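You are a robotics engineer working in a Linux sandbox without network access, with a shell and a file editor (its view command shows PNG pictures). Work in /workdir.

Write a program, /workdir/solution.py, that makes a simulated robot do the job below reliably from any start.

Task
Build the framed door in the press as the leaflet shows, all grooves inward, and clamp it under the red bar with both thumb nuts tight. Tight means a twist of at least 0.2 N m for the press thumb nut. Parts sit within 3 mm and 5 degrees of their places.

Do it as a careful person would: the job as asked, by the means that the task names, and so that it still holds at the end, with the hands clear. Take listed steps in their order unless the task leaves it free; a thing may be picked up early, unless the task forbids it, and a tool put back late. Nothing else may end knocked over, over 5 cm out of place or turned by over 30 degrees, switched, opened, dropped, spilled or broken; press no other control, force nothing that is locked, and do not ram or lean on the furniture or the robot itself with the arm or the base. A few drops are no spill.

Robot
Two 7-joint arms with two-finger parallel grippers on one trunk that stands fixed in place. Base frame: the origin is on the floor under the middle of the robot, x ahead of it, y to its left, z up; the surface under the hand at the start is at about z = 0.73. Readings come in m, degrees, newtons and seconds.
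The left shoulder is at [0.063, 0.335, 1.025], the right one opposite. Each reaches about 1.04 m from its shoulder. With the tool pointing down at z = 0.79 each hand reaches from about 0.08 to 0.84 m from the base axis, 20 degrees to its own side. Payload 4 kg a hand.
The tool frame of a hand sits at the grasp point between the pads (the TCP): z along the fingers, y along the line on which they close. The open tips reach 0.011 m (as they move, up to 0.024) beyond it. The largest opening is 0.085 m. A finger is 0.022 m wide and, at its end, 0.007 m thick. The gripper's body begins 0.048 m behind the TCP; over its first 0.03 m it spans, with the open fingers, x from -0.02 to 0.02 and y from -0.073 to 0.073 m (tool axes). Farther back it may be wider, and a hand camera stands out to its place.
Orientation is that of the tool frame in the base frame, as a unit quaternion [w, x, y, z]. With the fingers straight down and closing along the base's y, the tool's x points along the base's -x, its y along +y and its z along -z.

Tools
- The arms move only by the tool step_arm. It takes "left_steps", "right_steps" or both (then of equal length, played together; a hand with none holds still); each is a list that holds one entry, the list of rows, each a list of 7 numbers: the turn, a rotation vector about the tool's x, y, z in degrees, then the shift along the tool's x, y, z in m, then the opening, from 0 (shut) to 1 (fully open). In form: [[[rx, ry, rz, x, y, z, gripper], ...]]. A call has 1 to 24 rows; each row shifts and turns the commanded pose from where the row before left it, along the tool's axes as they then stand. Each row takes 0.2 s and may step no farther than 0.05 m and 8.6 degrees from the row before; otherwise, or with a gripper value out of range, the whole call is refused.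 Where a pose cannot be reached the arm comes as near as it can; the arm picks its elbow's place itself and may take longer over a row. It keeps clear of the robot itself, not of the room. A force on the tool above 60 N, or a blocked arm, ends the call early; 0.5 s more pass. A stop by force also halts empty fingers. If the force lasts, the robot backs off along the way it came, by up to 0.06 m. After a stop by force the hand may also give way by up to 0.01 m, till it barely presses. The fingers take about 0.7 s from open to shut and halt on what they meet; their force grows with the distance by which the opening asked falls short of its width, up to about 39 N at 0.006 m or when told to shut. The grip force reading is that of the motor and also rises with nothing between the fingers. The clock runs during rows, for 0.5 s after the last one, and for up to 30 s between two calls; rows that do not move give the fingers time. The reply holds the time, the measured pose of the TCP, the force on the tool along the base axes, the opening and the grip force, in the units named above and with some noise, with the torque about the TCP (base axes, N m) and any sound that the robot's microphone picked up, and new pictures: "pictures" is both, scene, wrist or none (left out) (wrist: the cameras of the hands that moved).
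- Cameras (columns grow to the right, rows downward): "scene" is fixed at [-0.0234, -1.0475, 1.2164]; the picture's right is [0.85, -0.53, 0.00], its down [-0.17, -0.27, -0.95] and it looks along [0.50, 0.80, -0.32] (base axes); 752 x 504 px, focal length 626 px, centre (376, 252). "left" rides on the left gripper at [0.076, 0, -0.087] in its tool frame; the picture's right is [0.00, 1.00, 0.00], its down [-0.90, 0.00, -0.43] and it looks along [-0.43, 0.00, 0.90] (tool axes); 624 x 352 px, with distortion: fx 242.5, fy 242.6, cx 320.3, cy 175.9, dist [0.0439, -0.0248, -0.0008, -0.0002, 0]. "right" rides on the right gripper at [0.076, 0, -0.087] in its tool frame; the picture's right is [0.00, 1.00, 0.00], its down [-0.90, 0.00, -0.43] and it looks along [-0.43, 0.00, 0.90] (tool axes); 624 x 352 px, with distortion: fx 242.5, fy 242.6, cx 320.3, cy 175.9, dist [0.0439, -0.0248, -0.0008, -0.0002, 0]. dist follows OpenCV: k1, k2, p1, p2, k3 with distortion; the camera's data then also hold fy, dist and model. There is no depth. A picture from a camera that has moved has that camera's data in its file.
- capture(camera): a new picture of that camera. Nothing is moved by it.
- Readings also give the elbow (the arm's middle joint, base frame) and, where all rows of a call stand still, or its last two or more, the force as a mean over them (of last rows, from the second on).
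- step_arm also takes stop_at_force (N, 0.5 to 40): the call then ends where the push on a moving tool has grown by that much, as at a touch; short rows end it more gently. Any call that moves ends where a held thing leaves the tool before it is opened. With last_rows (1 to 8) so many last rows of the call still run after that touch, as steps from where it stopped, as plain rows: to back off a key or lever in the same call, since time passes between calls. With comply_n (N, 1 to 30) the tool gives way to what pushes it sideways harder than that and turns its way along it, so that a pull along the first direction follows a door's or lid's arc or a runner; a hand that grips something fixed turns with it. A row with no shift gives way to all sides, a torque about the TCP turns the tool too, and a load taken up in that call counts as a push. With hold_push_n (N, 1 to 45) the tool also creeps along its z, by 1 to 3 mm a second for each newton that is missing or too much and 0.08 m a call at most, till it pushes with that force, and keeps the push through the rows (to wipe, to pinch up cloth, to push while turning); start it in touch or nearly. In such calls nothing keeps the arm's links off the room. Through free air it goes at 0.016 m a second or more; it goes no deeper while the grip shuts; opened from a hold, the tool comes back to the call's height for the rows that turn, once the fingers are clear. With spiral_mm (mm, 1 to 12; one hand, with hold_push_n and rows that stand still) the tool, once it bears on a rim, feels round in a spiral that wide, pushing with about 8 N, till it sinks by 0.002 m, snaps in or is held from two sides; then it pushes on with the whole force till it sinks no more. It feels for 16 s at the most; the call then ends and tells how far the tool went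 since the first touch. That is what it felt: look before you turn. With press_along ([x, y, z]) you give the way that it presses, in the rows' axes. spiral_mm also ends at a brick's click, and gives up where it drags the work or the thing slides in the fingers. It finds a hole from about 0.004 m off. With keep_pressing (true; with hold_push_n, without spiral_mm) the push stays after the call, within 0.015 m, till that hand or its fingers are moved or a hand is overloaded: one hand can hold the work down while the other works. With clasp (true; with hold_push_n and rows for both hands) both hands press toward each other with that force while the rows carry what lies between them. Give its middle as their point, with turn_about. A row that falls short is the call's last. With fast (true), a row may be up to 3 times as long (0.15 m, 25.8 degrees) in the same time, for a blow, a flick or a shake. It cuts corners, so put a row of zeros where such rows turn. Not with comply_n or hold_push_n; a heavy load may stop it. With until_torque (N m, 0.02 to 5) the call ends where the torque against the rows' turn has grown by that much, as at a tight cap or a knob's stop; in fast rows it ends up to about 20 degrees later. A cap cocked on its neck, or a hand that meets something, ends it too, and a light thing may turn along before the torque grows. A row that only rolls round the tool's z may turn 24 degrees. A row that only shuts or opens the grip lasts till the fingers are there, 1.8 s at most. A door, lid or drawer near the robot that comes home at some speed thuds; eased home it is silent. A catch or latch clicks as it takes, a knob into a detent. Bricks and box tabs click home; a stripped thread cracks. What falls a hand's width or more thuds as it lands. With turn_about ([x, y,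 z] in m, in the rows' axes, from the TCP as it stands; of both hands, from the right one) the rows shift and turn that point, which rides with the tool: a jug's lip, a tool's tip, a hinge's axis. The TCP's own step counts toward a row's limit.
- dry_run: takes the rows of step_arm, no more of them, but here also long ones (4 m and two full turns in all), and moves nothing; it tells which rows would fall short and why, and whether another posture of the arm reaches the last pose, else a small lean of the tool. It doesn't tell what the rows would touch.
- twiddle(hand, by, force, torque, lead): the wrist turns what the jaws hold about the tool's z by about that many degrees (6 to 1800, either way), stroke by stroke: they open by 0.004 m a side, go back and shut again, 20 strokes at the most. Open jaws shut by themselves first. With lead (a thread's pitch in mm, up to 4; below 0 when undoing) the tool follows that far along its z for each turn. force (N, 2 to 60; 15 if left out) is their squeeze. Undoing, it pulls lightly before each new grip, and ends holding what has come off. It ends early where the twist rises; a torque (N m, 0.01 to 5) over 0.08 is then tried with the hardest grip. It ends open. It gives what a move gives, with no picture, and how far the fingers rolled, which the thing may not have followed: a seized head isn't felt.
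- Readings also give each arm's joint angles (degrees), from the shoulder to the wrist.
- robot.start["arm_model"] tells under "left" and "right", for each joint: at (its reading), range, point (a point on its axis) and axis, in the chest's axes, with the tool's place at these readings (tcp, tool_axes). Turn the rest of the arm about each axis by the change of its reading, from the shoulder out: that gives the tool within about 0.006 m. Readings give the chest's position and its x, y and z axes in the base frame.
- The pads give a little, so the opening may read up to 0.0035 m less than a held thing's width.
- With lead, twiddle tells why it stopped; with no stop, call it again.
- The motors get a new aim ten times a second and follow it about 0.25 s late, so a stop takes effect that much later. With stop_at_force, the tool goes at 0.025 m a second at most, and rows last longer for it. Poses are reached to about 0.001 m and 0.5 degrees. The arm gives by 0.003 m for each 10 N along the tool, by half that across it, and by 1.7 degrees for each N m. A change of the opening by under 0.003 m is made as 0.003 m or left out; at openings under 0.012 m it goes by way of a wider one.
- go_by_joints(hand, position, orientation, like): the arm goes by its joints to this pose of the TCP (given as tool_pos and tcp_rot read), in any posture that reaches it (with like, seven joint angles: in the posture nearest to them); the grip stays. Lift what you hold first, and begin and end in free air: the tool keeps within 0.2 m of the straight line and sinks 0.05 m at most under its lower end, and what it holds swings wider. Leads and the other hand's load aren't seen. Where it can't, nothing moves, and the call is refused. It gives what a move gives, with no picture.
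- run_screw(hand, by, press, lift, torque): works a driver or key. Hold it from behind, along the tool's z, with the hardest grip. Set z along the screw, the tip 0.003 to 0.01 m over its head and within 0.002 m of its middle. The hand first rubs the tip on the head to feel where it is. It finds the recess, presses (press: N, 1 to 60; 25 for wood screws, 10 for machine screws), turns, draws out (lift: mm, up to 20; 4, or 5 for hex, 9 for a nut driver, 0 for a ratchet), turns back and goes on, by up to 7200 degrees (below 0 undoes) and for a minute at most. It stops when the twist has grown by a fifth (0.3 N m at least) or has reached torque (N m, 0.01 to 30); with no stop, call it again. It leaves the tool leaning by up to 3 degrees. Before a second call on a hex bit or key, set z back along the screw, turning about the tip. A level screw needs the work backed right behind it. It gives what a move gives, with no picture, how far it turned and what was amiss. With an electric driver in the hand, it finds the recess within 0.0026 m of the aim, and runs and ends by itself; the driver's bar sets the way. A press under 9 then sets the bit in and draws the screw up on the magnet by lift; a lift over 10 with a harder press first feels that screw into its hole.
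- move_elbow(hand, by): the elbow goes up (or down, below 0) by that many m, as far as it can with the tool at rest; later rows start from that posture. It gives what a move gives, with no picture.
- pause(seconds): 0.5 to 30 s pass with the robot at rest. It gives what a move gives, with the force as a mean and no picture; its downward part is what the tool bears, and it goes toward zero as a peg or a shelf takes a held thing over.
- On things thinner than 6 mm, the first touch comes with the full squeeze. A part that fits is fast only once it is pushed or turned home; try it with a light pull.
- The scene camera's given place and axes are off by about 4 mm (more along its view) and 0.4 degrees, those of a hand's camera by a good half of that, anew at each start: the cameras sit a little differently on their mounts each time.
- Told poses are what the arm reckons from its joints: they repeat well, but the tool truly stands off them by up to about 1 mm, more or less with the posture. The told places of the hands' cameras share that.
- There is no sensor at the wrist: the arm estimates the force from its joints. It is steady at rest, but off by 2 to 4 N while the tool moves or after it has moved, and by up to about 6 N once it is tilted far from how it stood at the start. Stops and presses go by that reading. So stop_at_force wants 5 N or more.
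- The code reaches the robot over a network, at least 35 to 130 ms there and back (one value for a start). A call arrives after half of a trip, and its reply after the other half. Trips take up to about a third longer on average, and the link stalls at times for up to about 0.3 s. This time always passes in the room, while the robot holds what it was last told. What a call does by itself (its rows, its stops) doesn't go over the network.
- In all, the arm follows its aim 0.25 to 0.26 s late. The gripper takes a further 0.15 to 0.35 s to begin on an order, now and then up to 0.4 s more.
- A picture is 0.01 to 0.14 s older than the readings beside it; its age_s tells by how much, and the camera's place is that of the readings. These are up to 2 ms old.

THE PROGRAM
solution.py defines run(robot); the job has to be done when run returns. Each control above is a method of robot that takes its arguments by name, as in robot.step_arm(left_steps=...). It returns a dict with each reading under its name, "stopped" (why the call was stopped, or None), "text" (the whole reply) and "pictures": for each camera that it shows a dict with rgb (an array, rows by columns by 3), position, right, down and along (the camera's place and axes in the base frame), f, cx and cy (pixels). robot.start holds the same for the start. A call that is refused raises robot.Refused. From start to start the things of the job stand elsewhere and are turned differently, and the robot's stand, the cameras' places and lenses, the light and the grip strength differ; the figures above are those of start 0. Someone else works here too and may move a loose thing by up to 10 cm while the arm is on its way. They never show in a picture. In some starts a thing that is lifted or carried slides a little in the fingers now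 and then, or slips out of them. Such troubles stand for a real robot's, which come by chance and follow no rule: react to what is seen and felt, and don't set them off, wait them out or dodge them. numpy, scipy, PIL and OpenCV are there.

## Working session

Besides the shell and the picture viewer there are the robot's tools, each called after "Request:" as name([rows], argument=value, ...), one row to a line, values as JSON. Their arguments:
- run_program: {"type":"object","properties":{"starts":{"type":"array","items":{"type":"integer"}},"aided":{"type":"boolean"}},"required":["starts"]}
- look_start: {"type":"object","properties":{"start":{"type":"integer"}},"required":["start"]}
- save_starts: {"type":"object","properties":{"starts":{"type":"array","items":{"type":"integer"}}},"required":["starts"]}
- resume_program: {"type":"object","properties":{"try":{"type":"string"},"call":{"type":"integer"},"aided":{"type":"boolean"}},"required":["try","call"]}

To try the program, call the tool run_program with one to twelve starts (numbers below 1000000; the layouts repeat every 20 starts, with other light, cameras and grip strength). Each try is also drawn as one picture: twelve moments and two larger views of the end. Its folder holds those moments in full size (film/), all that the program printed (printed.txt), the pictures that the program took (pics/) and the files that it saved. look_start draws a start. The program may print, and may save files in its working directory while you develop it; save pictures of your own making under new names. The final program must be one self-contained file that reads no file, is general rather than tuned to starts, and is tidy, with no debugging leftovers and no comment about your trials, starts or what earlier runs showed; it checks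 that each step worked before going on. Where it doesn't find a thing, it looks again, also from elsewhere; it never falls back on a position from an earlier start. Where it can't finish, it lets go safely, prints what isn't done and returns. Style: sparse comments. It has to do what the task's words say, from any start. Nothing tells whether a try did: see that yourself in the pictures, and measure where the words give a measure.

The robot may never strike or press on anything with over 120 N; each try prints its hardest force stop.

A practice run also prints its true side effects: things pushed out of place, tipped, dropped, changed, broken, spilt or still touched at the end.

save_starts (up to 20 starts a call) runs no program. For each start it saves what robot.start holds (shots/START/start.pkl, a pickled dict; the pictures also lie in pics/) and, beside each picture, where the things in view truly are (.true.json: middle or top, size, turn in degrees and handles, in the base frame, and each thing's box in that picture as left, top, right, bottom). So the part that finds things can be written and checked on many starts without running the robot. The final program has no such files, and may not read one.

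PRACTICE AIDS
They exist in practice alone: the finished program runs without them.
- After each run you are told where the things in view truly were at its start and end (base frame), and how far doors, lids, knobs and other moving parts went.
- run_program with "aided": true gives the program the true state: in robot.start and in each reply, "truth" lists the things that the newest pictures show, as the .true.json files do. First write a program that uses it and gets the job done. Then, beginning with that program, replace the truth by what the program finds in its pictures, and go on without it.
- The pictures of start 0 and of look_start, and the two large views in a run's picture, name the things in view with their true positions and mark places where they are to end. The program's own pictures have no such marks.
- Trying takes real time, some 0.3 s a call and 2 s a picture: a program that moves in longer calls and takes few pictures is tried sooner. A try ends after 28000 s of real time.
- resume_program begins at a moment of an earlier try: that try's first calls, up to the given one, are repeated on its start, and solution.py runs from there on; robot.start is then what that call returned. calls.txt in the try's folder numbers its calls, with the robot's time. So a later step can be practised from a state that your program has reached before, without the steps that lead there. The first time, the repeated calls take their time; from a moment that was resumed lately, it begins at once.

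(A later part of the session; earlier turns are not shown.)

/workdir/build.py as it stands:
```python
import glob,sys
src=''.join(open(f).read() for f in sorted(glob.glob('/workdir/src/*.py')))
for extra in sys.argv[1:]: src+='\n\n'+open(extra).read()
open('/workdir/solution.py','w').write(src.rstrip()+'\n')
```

Request:
run_program(starts=[78,79,80,81,82,83,84,85,86,87,88,89])

```text
start 78: the program ran to its end; ended at 1316 s after 479 calls; force stops 0; side effects: none; picture: runs/029_start78/film.png
truly, at the start (base frame, m): door stile middle [0.462, 0.088, 0.752], turned -87.0 degrees; door stile middle [0.451, -0.271, 0.752], turned -82.0 degrees; door rail middle [0.519, 0.219, 0.78], turned -43.0 degrees; door rail middle [0.541, 0.348, 0.78], turned -39.0 degrees; loose tenon middle [0.579, 0.287, 0.755], turned -90.0 degrees; loose tenon middle [0.579, 0.235, 0.755], turned -90.0 degrees; loose tenon middle [0.579, 0.183, 0.755], turned -90.0 degrees; loose tenon middle [0.579, 0.131, 0.755], turned -90.0 degrees; centre panel middle [0.628, -0.5, 0.793], turned -90.0 degrees; clamp bar middle [0.541, -0.25, 0.741], turned 92.0 degrees; press thumb nut middle [0.791, -0.312, 0.739], turned 17.0 degrees; press thumb nut middle [0.78, -0.261, 0.739], turned 41.0 degrees
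truly, at the end (base frame, m): door stile middle [0.633, -0.13, 0.77], turned -90.0 degrees; door stile middle [0.632, -0.13, 0.915], turned -90.0 degrees; door rail middle [0.633, -0.003, 0.843], turned -91.0 degrees; door rail middle [0.632, -0.257, 0.843], turned 90.0 degrees; centre panel middle [0.632, -0.13, 0.842], turned 90.0 degrees; clamp bar middle [0.633, -0.13, 0.949], turned 90.0 degrees; press thumb nut middle [0.633, 0.048, 0.969], turned 34.0 degrees; press thumb nut middle [0.633, -0.308, 0.969], turned -3.0 degrees; clamp peg middle [0.341, 0.687, 0.76], turned -90.0 degrees; soft-close damper middle [0.43, 0.7, 0.74], turned -90.0 degrees
the panel slipped out of the fingers
The door is built and clamped.

start 79: the program ran to its end; ended at 1295 s after 426 calls; force stops 0; side effects: none; picture: runs/029_start79/film.png
truly, at the start (base frame, m): door stile middle [0.396, 0.027, 0.752], turned -86.0 degrees; door stile middle [0.407, -0.295, 0.752], turned -88.0 degrees; door rail middle [0.657, -0.041, 0.78], turned 147.0 degrees; door rail middle [0.614, 0.179, 0.78], turned -152.0 degrees; loose tenon middle [0.457, 0.299, 0.755], turned -89.0 degrees; loose tenon middle [0.458, 0.247, 0.755], turned -89.0 degrees; loose tenon middle [0.459, 0.195, 0.755], turned -89.0 degrees; loose tenon middle [0.46, 0.143, 0.755], turned -89.0 degrees; centre panel middle [0.686, -0.439, 0.793], turned -93.0 degrees; clamp bar middle [0.486, -0.231, 0.741], turned -92.0 degrees; press thumb nut middle [0.53, -0.492, 0.739], turned 11.0 degrees; press thumb nut middle [0.447, -0.499, 0.739], turned 67.0 degrees; rail holder middle [0.482, 0.221, 0.739], turned -89.0 degrees; leaflet middle [0.721, 0.265, 0.875], turned -90.0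 degrees
truly, at the end (base frame, m): door stile middle [0.583, -0.13, 0.77], turned -90.0 degrees; door stile middle [0.583, -0.13, 0.915], turned -90.0 degrees; door rail middle [0.583, -0.003, 0.843], turned -91.0 degrees; door rail middle [0.583, -0.258, 0.843], turned 90.0 degrees; centre panel middle [0.583, -0.131, 0.842], turned -90.0 degrees; clamp bar middle [0.583, -0.13, 0.949], turned 90.0 degrees; press thumb nut middle [0.583, 0.048, 0.969], turned -151.0 degrees; press thumb nut middle [0.583, -0.308, 0.969], turned -94.0 degrees
The door is built and clamped.

start 80: the program ran to its end; ended at 1285 s after 452 calls; force stops 0; side effects: none; picture: runs/029_start80/film.png
truly, at the start (base frame, m): door stile middle [0.296, 0.004, 0.752], turned -94.0 degrees; door stile middle [0.291, -0.407, 0.752], turned -96.0 degrees; door rail middle [0.529, 0.063, 0.78], turned 79.0 degrees; door rail middle [0.365, 0.054, 0.78], turned -78.0 degrees; loose tenon middle [0.414, 0.233, 0.755], turned -90.0 degrees; loose tenon middle [0.414, 0.181, 0.755], turned -90.0 degrees; loose tenon middle [0.414, 0.129, 0.755], turned -90.0 degrees; loose tenon middle [0.414, 0.077, 0.755], turned -90.0 degrees; centre panel middle [0.593, -0.491, 0.793], turned -92.0 degrees; clamp bar middle [0.392, -0.189, 0.741], turned -91.0 degrees; press thumb nut middle [0.321, -0.192, 0.739], turned -16.0 degrees; press thumb nut middle [0.444, -0.556, 0.739], turned -113.0 degrees; leaflet middle [0.626, 0.215, 0.875], turned -90.0 degrees; rail holder middle [0.438, 0.155, 0.739], turned -90.0 degrees
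truly, at the end (base frame, m): door stile middle [0.483, -0.18, 0.77], turned 90.0 degrees; door stile middle [0.483, -0.18, 0.915], turned -90.0 degrees; door rail middle [0.483, -0.053, 0.843], turned -90.0 degrees; door rail middle [0.483, -0.308, 0.843], turned 90.0 degrees; centre panel middle [0.483, -0.181, 0.842], turned 90.0 degrees; clamp bar middle [0.483, -0.179, 0.949], turned -90.0 degrees; press thumb nut middle [0.483, -0.358, 0.969], turned 61.0 degrees; press thumb nut middle [0.483, -0.002, 0.969], turned 164.0 degrees
The door is built and clamped.

start 81: the program ran to its end; ended at 1279 s after 434 calls; force stops 0; side effects: none; picture: runs/029_start81/film.png
truly, at the start (base frame, m): door stile middle [0.373, -0.035, 0.752], turned -92.0 degrees; door stile middle [0.385, -0.389, 0.752], turned -86.0 degrees; door rail middle [0.418, 0.167, 0.78], turned 4.0 degrees; door rail middle [0.418, 0.231, 0.78], turned 34.0 degrees; loose tenon middle [0.495, 0.258, 0.755], turned -96.0 degrees; loose tenon middle [0.49, 0.206, 0.755], turned -96.0 degrees; loose tenon middle [0.485, 0.154, 0.755], turned -96.0 degrees; loose tenon middle [0.48, 0.102, 0.755], turned -96.0 degrees; centre panel middle [0.612, -0.482, 0.793], turned -107.0 degrees; clamp bar middle [0.448, -0.247, 0.741], turned -89.0 degrees; press thumb nut middle [0.442, -0.49, 0.739], turned -100.0 degrees; press thumb nut middle [0.494, -0.62, 0.739], turned 148.0 degrees; leaflet middle [0.671, 0.221, 0.875], turned -88.0 degrees; rail holder middle [0.512, 0.178, 0.739], turned -96.0 degrees
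truly, at the end (base frame, m): door stile middle [0.533, -0.18, 0.77], turned 90.0 degrees; door stile middle [0.532, -0.18, 0.915], turned 90.0 degrees; door rail middle [0.533, -0.308, 0.843], turned 90.0 degrees; door rail middle [0.533, -0.053, 0.843], turned -90.0 degrees; centre panel middle [0.533, -0.181, 0.842], turned 90.0 degrees; clamp bar middle [0.533, -0.18, 0.949], turned 90.0 degrees; press thumb nut middle [0.533, -0.358, 0.969], turned -142.0 degrees; press thumb nut middle [0.533, -0.002, 0.969], turned -37.0 degrees; clamp peg middle [0.241, 0.637, 0.76], turned -90.0 degrees
The door is built and clamped.

start 82: the program ran to its end; ended at 2216 s after 816 calls; force stops 0; side effects: none; picture: runs/029_start82/film.png
truly, at the start (base frame, m): door stile middle [0.301, 0.142, 0.752], turned -89.0 degrees; door stile middle [0.28, -0.196, 0.752], turned -90.0 degrees; door rail middle [0.348, 0.284, 0.78], turned -56.0 degrees; door rail middle [0.513, 0.34, 0.78], turned 92.0 degrees; loose tenon middle [0.414, 0.383, 0.755], turned -90.0 degrees; loose tenon middle [0.414, 0.331, 0.755], turned -90.0 degrees; loose tenon middle [0.414, 0.279, 0.755], turned -90.0 degrees; loose tenon middle [0.414, 0.227, 0.755], turned -90.0 degrees; centre panel middle [0.583, -0.35, 0.793], turned -87.0 degrees; clamp bar middle [0.361, -0.067, 0.741], turned -92.0 degrees; press thumb nut middle [0.294, -0.442, 0.739], turned -26.0 degrees; press thumb nut middle [0.45, -0.282, 0.739], turned -92.0 degrees; leaflet middle [0.622, 0.365, 0.875], turned -90.0 degrees; rail holder middle [0.438, 0.305, 0.739], turned -90.0 degrees
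truly, at the end (base frame, m): door stile middle [0.483, -0.03, 0.77], turned 90.0 degrees; door stile middle [0.483, -0.029, 0.916], turned -90.0 degrees; door rail middle [0.483, -0.157, 0.843], turned 90.0 degrees; door rail middle [0.483, 0.097, 0.843], turned -90.0 degrees; centre panel middle [0.483, -0.029, 0.842], turned 90.0 degrees; clamp bar middle [0.483, -0.03, 0.949], turned 90.0 degrees; press thumb nut middle [0.483, 0.148, 0.969], turned 140.0 degrees; press thumb nut middle [0.483, -0.208, 0.969], turned -137.0 degrees; leaflet middle [0.622, 0.365, 0.875], turned -90.0 degrees
the rail slipped out of the fingers
the tenon slipped out of the fingers
the nut slipped out of the fingers
The door is built and clamped.

start 83: the program ran to its end; ended at 1399 s after 475 calls; force stops 0; side effects: none; picture: runs/029_start83/film.png
truly, at the start (base frame, m): door stile middle [0.33, 0.309, 0.752], turned 88.0 degrees; door stile middle [0.273, -0.231, 0.752], turned -90.0 degrees; door rail middle [0.625, 0.025, 0.78], turned 134.0 degrees; door rail middle [0.466, 0.482, 0.78], turned 61.0 degrees; loose tenon middle [0.402, 0.376, 0.755], turned -96.0 degrees; loose tenon middle [0.397, 0.324, 0.755], turned -96.0 degrees; loose tenon middle [0.392, 0.273, 0.755], turned -96.0 degrees; loose tenon middle [0.387, 0.221, 0.755], turned -96.0 degrees; centre panel middle [0.576, -0.312, 0.793], turned -99.0 degrees; clamp bar middle [0.377, -0.073, 0.741], turned -93.0 degrees; press thumb nut middle [0.468, -0.341, 0.739], turned 79.0 degrees; press thumb nut middle [0.486, -0.281, 0.739], turned -67.0 degrees; leaflet middle [0.617, 0.344, 0.875], turned -90.0 degrees; rail holder middle [0.418, 0.296, 0.739], turned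 -96.0 degrees
truly, at the end (base frame, m): door stile middle [0.483, -0.03, 0.77], turned -90.0 degrees; door stile middle [0.483, -0.03, 0.915], turned 90.0 degrees; door rail middle [0.483, 0.097, 0.843], turned -90.0 degrees; door rail middle [0.483, -0.158, 0.843], turned 90.0 degrees; centre panel middle [0.483, -0.031, 0.842], turned -90.0 degrees; clamp bar middle [0.483, -0.031, 0.949], turned -90.0 degrees; press thumb nut middle [0.483, -0.208, 0.969], turned -166.0 degrees; press thumb nut middle [0.483, 0.148, 0.969], turned -170.0 degrees; leaflet middle [0.617, 0.344, 0.875], turned -90.0 degrees
the upper left tenon has not gone in
The door is built and clamped.

start 84: the program ran to its end; ended at 1625 s after 582 calls; force stops 0; side effects: none; picture: runs/029_start84/film.png
truly, at the start (base frame, m): door stile middle [0.434, 0.214, 0.752], turned -90.0 degrees; door stile middle [0.45, -0.271, 0.752], turned -97.0 degrees; door rail middle [0.497, 0.271, 0.78], turned 35.0 degrees; door rail middle [0.513, 0.412, 0.78], turned 30.0 degrees; loose tenon middle [0.564, 0.333, 0.755], turned -90.0 degrees; loose tenon middle [0.564, 0.281, 0.755], turned -90.0 degrees; loose tenon middle [0.564, 0.229, 0.755], turned -90.0 degrees; loose tenon middle [0.564, 0.177, 0.755], turned -90.0 degrees; centre panel middle [0.743, -0.292, 0.793], turned -128.0 degrees; clamp bar middle [0.531, -0.084, 0.741], turned -86.0 degrees; press thumb nut middle [0.731, -0.15, 0.739], turned -94.0 degrees; press thumb nut middle [0.502, -0.523, 0.739], turned 109.0 degrees
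truly, at the end (base frame, m): door stile middle [0.633, -0.08, 0.77], turned -90.0 degrees; door stile middle [0.633, -0.079, 0.915], turned -90.0 degrees; door rail middle [0.633, 0.048, 0.843], turned -90.0 degrees; door rail middle [0.633, -0.207, 0.843], turned 90.0 degrees; centre panel middle [0.633, -0.079, 0.842], turned -90.0 degrees; clamp bar middle [0.633, -0.079, 0.949], turned 90.0 degrees; press thumb nut middle [0.633, -0.258, 0.969], turned -36.0 degrees; press thumb nut middle [0.633, 0.098, 0.969], turned -128.0 degrees
the nut slipped out of the fingers
The door is built and clamped.

start 85: the program ran to its end; ended at 1743 s after 605 calls; force stops 0; side effects: none; picture: runs/029_start85/film.png
truly, at the start (base frame, m): door stile middle [0.313, 0.034, 0.752], turned -86.0 degrees; door stile middle [0.302, -0.301, 0.752], turned -88.0 degrees; door rail middle [0.476, 0.064, 0.78], turned 27.0 degrees; door rail middle [0.394, 0.056, 0.78], turned 73.0 degrees; loose tenon middle [0.43, 0.276, 0.755], turned -84.0 degrees; loose tenon middle [0.435, 0.225, 0.755], turned -84.0 degrees; loose tenon middle [0.44, 0.173, 0.755], turned -84.0 degrees; loose tenon middle [0.445, 0.121, 0.755], turned -84.0 degrees; centre panel middle [0.406, -0.566, 0.793], turned -63.0 degrees; clamp bar middle [0.39, -0.192, 0.741], turned -89.0 degrees; press thumb nut middle [0.601, -0.181, 0.739], turned -11.0 degrees; press thumb nut middle [0.619, -0.425, 0.739], turned 30.0 degrees; leaflet middle [0.619, 0.177, 0.875], turned -90.0 degrees; rail holder middle [0.462, 0.201, 0.739], turned -84.0 degrees
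truly, at the end (base frame, m): door stile middle [0.483, -0.18, 0.77], turned 90.0 degrees; door stile middle [0.483, -0.18, 0.915], turned 90.0 degrees; door rail middle [0.483, -0.052, 0.843], turned -90.0 degrees; door rail middle [0.483, -0.308, 0.843], turned 90.0 degrees; centre panel middle [0.483, -0.18, 0.842], turned 90.0 degrees; clamp bar middle [0.483, -0.179, 0.949], turned 90.0 degrees; press thumb nut middle [0.483, -0.358, 0.969], turned 66.0 degrees; press thumb nut middle [0.483, -0.002, 0.969], turned 125.0 degrees; panel holder middle [0.406, -0.566, 0.742], turned -63.0 degrees
the tenon slipped out of the fingers
the tenon slipped out of the fingers
the tenon has moved
The door is built and clamped.

start 86: the program ran to its end; ended at 1316 s after 447 calls; force stops 0; side effects: none; picture: runs/029_start86/film.png
truly, at the start (base frame, m): door stile middle [0.401, 0.123, 0.752], turned -92.0 degrees; door stile middle [0.391, -0.292, 0.752], turned -94.0 degrees; door rail middle [0.444, 0.364, 0.78], turned -6.0 degrees; door rail middle [0.408, 0.439, 0.78], turned -126.0 degrees; loose tenon middle [0.515, 0.351, 0.755], turned -92.0 degrees; loose tenon middle [0.513, 0.299, 0.755], turned -92.0 degrees; loose tenon middle [0.512, 0.247, 0.755], turned -92.0 degrees; loose tenon middle [0.51, 0.195, 0.755], turned -92.0 degrees; centre panel middle [0.583, -0.425, 0.793], turned -90.0 degrees; clamp bar middle [0.475, -0.095, 0.741], turned -85.0 degrees; press thumb nut middle [0.511, -0.348, 0.739], turned 91.0 degrees; press thumb nut middle [0.697, -0.365, 0.739], turned 140.0 degrees; leaflet middle [0.701, 0.256, 0.875], turned -82.0 degrees; rail holder middle [0.536, 0.272, 0.739], turned -92.0 degrees
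truly, at the end (base frame, m): door stile middle [0.583, -0.08, 0.77], turned 90.0 degrees; door stile middle [0.584, -0.08, 0.915], turned 90.0 degrees; door rail middle [0.583, -0.208, 0.843], turned 89.0 degrees; door rail middle [0.583, 0.048, 0.843], turned -90.0 degrees; centre panel middle [0.583, -0.079, 0.842], turned 90.0 degrees; clamp bar middle [0.584, -0.08, 0.949], turned 90.0 degrees; press thumb nut middle [0.583, 0.098, 0.969], turned 128.0 degrees; press thumb nut middle [0.583, -0.258, 0.969], turned 39.0 degrees
The door is built and clamped.

start 87: the program ran to its end; ended at 2215 s after 828 calls; force stops 0; side effects: none; picture: runs/029_start87/film.png
truly, at the start (base frame, m): door stile middle [0.395, 0.044, 0.752], turned -84.0 degrees; door stile middle [0.41, -0.349, 0.752], turned -83.0 degrees; door rail middle [0.455, 0.259, 0.78], turned 135.0 degrees; door rail middle [0.584, 0.395, 0.78], turned 90.0 degrees; loose tenon middle [0.548, 0.288, 0.755], turned -99.0 degrees; loose tenon middle [0.54, 0.236, 0.755], turned -99.0 degrees; loose tenon middle [0.532, 0.185, 0.755], turned -99.0 degrees; loose tenon middle [0.524, 0.134, 0.755], turned -99.0 degrees; centre panel middle [0.673, -0.471, 0.793], turned -96.0 degrees; clamp bar middle [0.491, -0.115, 0.741], turned -88.0 degrees; press thumb nut middle [0.559, -0.377, 0.739], turned 141.0 degrees; press thumb nut middle [0.506, -0.448, 0.739], turned 71.0 degrees; leaflet middle [0.717, 0.255, 0.875], turned -86.0 degrees; rail holder middle [0.56, 0.207, 0.739], turned -99.0 degrees
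truly, at the end (base frame, m): door stile middle [0.583, -0.13, 0.77], turned 90.0 degrees; door stile middle [0.583, -0.13, 0.915], turned -90.0 degrees; door rail middle [0.583, -0.002, 0.843], turned -90.0 degrees; door rail middle [0.583, -0.258, 0.843], turned 90.0 degrees; centre panel middle [0.583, -0.13, 0.842], turned 90.0 degrees; clamp bar middle [0.583, -0.13, 0.949], turned 90.0 degrees; press thumb nut middle [0.583, 0.048, 0.969], turned 138.0 degrees; press thumb nut middle [0.583, -0.308, 0.969], turned 47.0 degrees; clamp peg middle [0.291, 0.687, 0.76], turned -90.0 degrees; soft-close damper middle [0.38, 0.7, 0.74], turned -90.0 degrees
the lower stile slipped out of the fingers
the lower stile has moved
the upper stile slipped out of the fingers
The door is built and clamped.

start 88: the program ran to its end; ended at 1219 s after 420 calls; force stops 0; side effects: none; picture: runs/029_start88/film.png
truly, at the start (base frame, m): door stile middle [0.334, 0.164, 0.752], turned -92.0 degrees; door stile middle [0.368, -0.302, 0.752], turned -91.0 degrees; door rail middle [0.472, 0.124, 0.78], turned 16.0 degrees; door rail middle [0.416, 0.186, 0.78], turned 176.0 degrees; loose tenon middle [0.487, 0.3, 0.755], turned -80.0 degrees; loose tenon middle [0.496, 0.249, 0.755], turned -80.0 degrees; loose tenon middle [0.505, 0.197, 0.755], turned -80.0 degrees; loose tenon middle [0.513, 0.146, 0.755], turned -80.0 degrees; centre panel middle [0.629, -0.504, 0.793], turned -52.0 degrees; clamp bar middle [0.43, -0.202, 0.741], turned -95.0 degrees; press thumb nut middle [0.608, -0.378, 0.739], turned -138.0 degrees; press thumb nut middle [0.322, -0.215, 0.739], turned 13.0 degrees; leaflet middle [0.671, 0.265, 0.875], turned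 -90.0 degrees; rail holder middle [0.524, 0.227, 0.739], turned -80.0 degrees
truly, at the end (base frame, m): door stile middle [0.533, -0.13, 0.77], turned 90.0 degrees; door stile middle [0.533, -0.131, 0.915], turned -90.0 degrees; door rail middle [0.533, -0.003, 0.843], turned -90.0 degrees; door rail middle [0.533, -0.258, 0.843], turned 90.0 degrees; centre panel middle [0.533, -0.131, 0.842], turned 90.0 degrees; clamp bar middle [0.533, -0.13, 0.949], turned -90.0 degrees; press thumb nut middle [0.533, -0.308, 0.969], turned 58.0 degrees; press thumb nut middle [0.533, 0.048, 0.969], turned -171.0 degrees
The door is built and clamped.

start 89: the program ran to its end; ended at 1464 s after 500 calls; force stops 0; side effects: none; picture: runs/029_start89/film.png
truly, at the start (base frame, m): door stile middle [0.429, 0.019, 0.752], turned -90.0 degrees; door stile middle [0.455, -0.311, 0.752], turned -96.0 degrees; door rail middle [0.643, 0.237, 0.78], turned 37.0 degrees; door rail middle [0.662, 0.095, 0.78], turned -148.0 degrees; loose tenon middle [0.519, 0.273, 0.755], turned -93.0 degrees; loose tenon middle [0.516, 0.221, 0.755], turned -93.0 degrees; loose tenon middle [0.513, 0.169, 0.755], turned -93.0 degrees; loose tenon middle [0.51, 0.117, 0.755], turned -93.0 degrees; centre panel middle [0.612, -0.469, 0.793], turned -95.0 degrees; clamp bar middle [0.516, -0.16, 0.741], turned -88.0 degrees; press thumb nut middle [0.779, -0.544, 0.739], turned 97.0 degrees; press thumb nut middle [0.485, -0.528, 0.739], turned 28.0 degrees; rail holder middle [0.539, 0.194, 0.739], turned -93.0 degrees; leaflet middle [0.771, 0.265, 0.875], turned -90.0 degrees
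truly, at the end (base frame, m): door stile middle [0.633, -0.13, 0.77], turned -90.0 degrees; door stile middle [0.633, -0.13, 0.915], turned 90.0 degrees; door rail middle [0.633, -0.258, 0.843], turned 90.0 degrees; door rail middle [0.633, -0.002, 0.843], turned -90.0 degrees; centre panel middle [0.633, -0.13, 0.842], turned -90.0 degrees; clamp bar middle [0.634, -0.129, 0.949], turned 90.0 degrees; press thumb nut middle [0.633, 0.048, 0.969], turned 31.0 degrees; press thumb nut middle [0.633, -0.308, 0.969], turned 65.0 degrees
The door is built and clamped.
```

```bash
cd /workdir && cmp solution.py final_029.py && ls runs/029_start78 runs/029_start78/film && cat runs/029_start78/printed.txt
```

```text
runs/029_start78:
calls.txt
film
film.png
pics
printed.txt
solution.py

runs/029_start78/film:
00_0s.png
01_39s.png
02_86s.png
03_126s.png
04_180s.png
05_252s.png
06_391s.png
07_564s.png
08_734s.png
09_940s.png
10_1126s.png
11_1316s.png
the panel slipped out of the fingers
The door is built and clamped.
```

View /workdir/runs/029_start78/film.png

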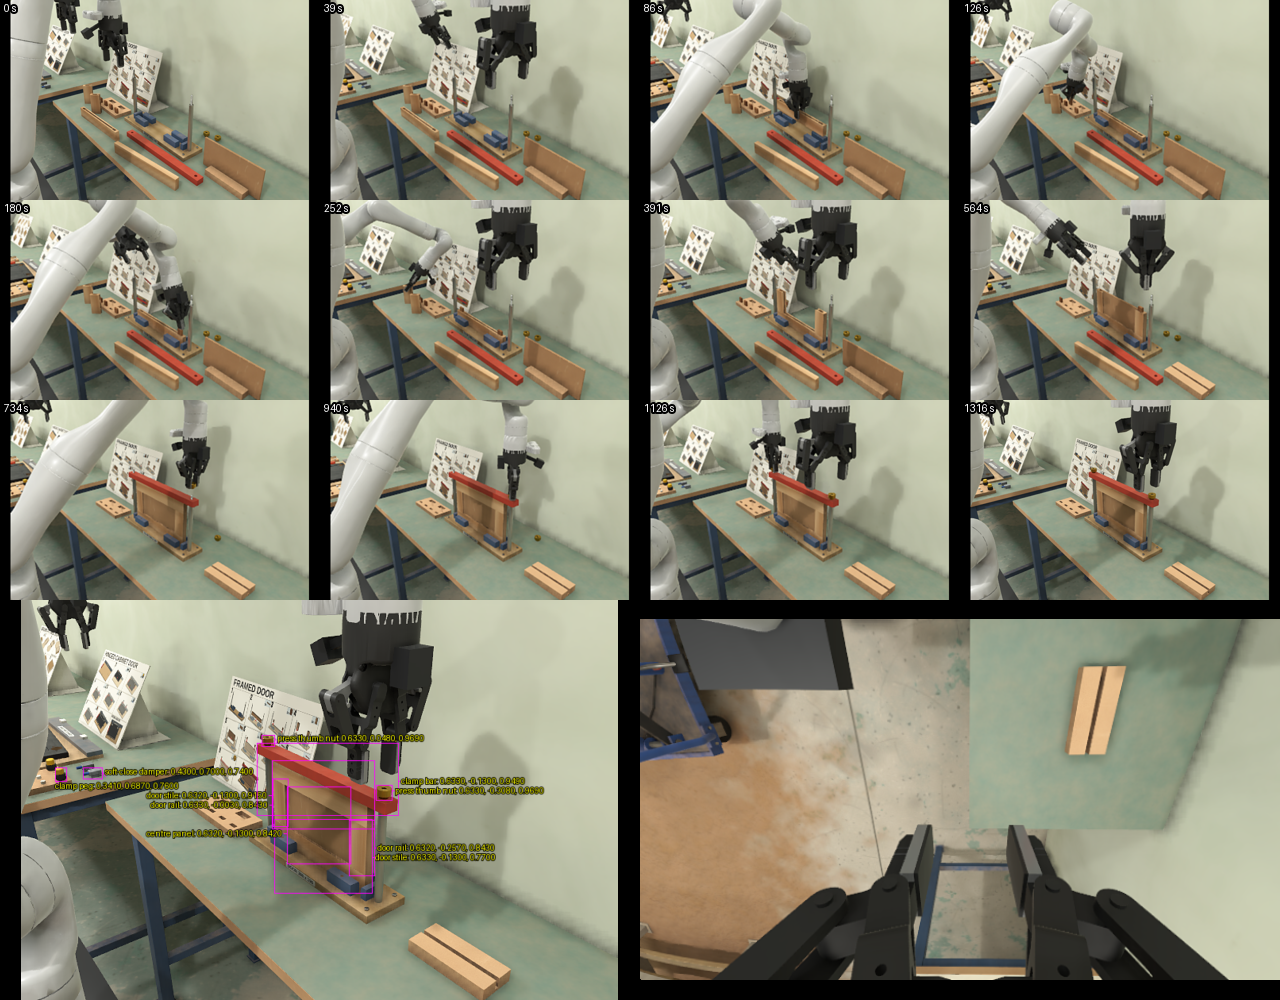

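```bash
cd /workdir && head -5 runs/029_start78/calls.txt | cut -c1-220; grep -n "twiddle" runs/029_start78/calls.txt | cut -c1-260; cat > ends.py <<'EOF'
import sys,glob,cv2,numpy as np
run=sys.argv[1]; tiles=[]
for d in sorted(glob.glob(f'runs/{run}_start*'),key=lambda s:int(s.split('start')[1])):
    f=sorted(glob.glob(d+'/film/*.png'))[-1]; im=cv2.imread(f); h,w=im.shape[:2]
    im=cv2.resize(im,(400,int(400*h/w)),interpolation=cv2.INTER_AREA); cv2.putText(im,d.split('start')[1],(5,22),0,.7,(0,0,255),2); tiles.append(im)
while len(tiles)%4: tiles.append(tiles[0]*0)
cv2.imwrite('v/a.png',np.vstack([np.hstack(tiles[i:i+4]) for i in range(0,len(tiles),4)]))
EOF
python ends.py 029
```

```text
1 0.3 s dry_run
2 3.5 s step_arm
3 3.6 s dry_run
4 6.0 s step_arm
5 6.1 s dry_run
399:399 824.2 s twiddle
401:401 885.8 s twiddle
403:403 940.0 s twiddle
405:405 952.9 s twiddle
455:455 1125.9 s twiddle
457:457 1188.0 s twiddle
459:459 1242.9 s twiddle
461:461 1256.1 s twiddle
473:473 1294.6 s twiddle
475:475 1308.1 s twiddle
```

View /workdir/v/a.png

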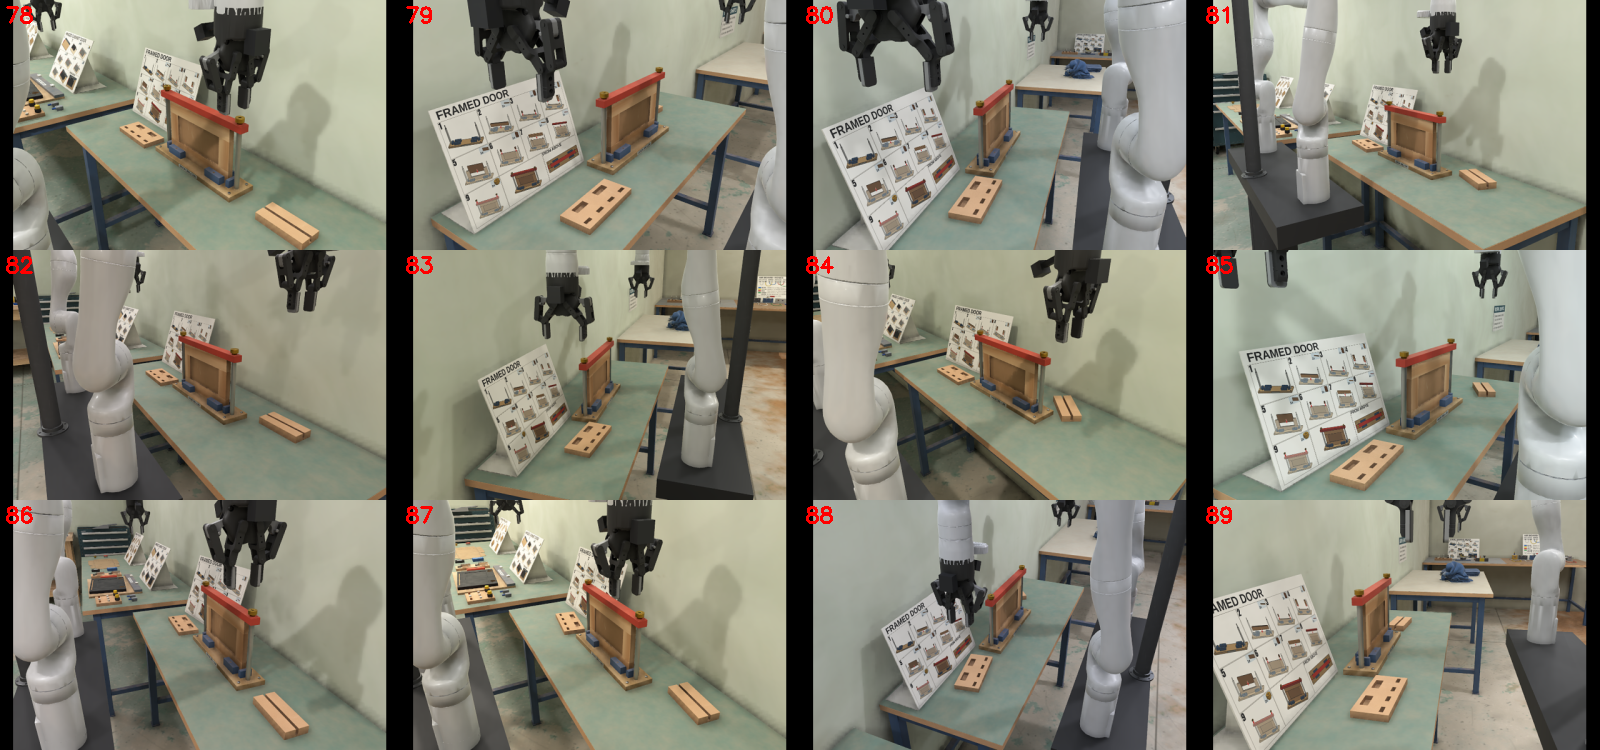

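```bash
cd /workdir && ls runs/029_start78/pics | grep png | tr '\n' ' ' | cut -c1-2500; awk '$2>385 && $2<570' runs/029_start78/calls.txt | awk '{printf "%s:%s%s ", $1, $2, substr($4,1,1)}'
```

```text
000_left.png 000_right.png 000_scene.png 004_right.png 007_right.png 009_right.png 012_right.png 014_right.png 017_right.png 022_left.png 024_left.png 027_left.png 029_left.png 032_left.png 034_left.png 043_right.png 055_right.png 056_left.png 061_right.png 062_left.png 066_right.png 067_left.png 074_right.png 094_right.png 095_left.png 107_right.png 108_left.png 129_left.png 141_left.png 142_right.png 158_left.png 159_right.png 165_left.png 177_left.png 178_right.png 180_left.png 181_right.png 188_left.png 189_right.png 194_left.png 204_left.png 205_right.png 212_left.png 213_right.png 220_right.png 231_right.png 233_right.png 235_right.png 237_right.png 239_right.png 241_right.png 246_left.png 248_left.png 250_left.png 252_left.png 254_left.png 257_left.png 263_right.png 274_right.png 275_left.png 282_right.png 283_left.png 289_right.png 290_left.png 296_right.png 307_right.png 308_left.png 319_right.png 320_left.png 341_left.png 350_left.png 352_right.png 368_left.png 369_right.png 376_right.png 385_right.png 386_left.png 390_right.png 391_left.png 396_right.png 397_left.png 402_right.png 412_right.png 414_left.png 418_right.png 419_left.png 423_right.png 424_left.png 429_right.png 439_right.png 440_left.png 444_right.png 445_left.png 461_right.png 462_left.png 468_right.png 479_right.png 480_left.png 489_left.png 499_left.png 500_right.png 505_left.png 506_right.png 522_left.png 523_right.png 
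214:385.1d 215:388.7s 216:388.8d 217:391.2s 218:391.3d 219:394.7s 220:424.0d 221:429.8s 222:429.9d 223:435.5s 224:436.9s 225:437.9s 226:440.0s 227:441.2s 228:442.8s 229:443.3d 230:448.8s 231:451.6s 232:451.9d 233:456.9s 234:458.1s 235:460.0s 236:461.6s 237:462.6s 238:464.6s 239:465.8s 240:467.0s 241:469.4s 242:470.6s 243:471.8s 244:478.6s 245:481.4s 246:483.0s 247:485.0s 248:486.2s 249:487.5s 250:488.8d 251:493.8s 252:494.1d 253:499.8s 254:502.0s 255:503.2s 256:504.3s 257:505.7s 258:507.1s 259:508.7s 260:508.9d 261:514.3s 262:516.7s 263:517.0d 264:522.1s 265:523.3s 266:524.5s 267:526.6s 268:527.8s 269:530.1s 270:531.1s 271:532.1s 272:533.1s 273:534.1s 274:535.3s 275:536.9s 276:538.1s 277:539.3s 278:539.8d 279:545.1s 280:546.6s 281:548.0s 282:549.0s 283:550.0s 284:551.0s 285:552.0s 286:553.0s 287:554.0s 288:555.0s 289:556.4s 290:557.8s 291:558.3d 292:563.7s 293:565.1s 294:565.2d 
```

```bash
cd /workdir && python - <<'EOF'
import cv2,numpy as np
d='runs/029_start78/pics/'
ims=[cv2.imread(d+n+'.png') for n in ('220_right','231_right','233_right','237_right','263_right','274_right')]
cv2.imwrite('v/a.png',np.vstack([np.hstack(ims[i:i+2]) for i in (0,2,4)]))
EOF
```

```text
(no output)
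```

View /workdir/v/a.png

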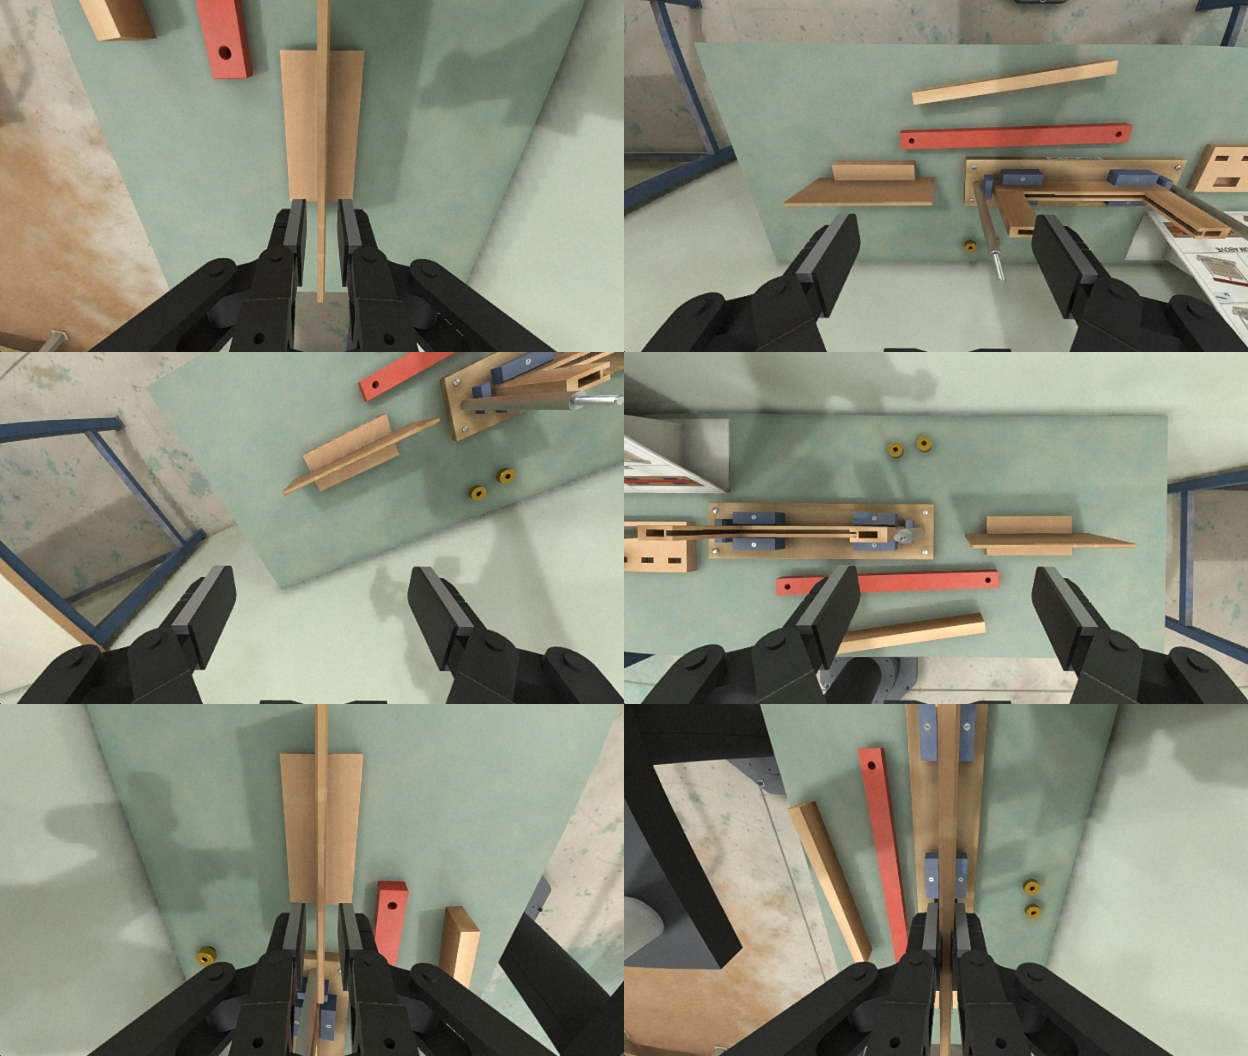

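```bash
cd /workdir && python build.py xlog.py
```

```text
(no output)
```

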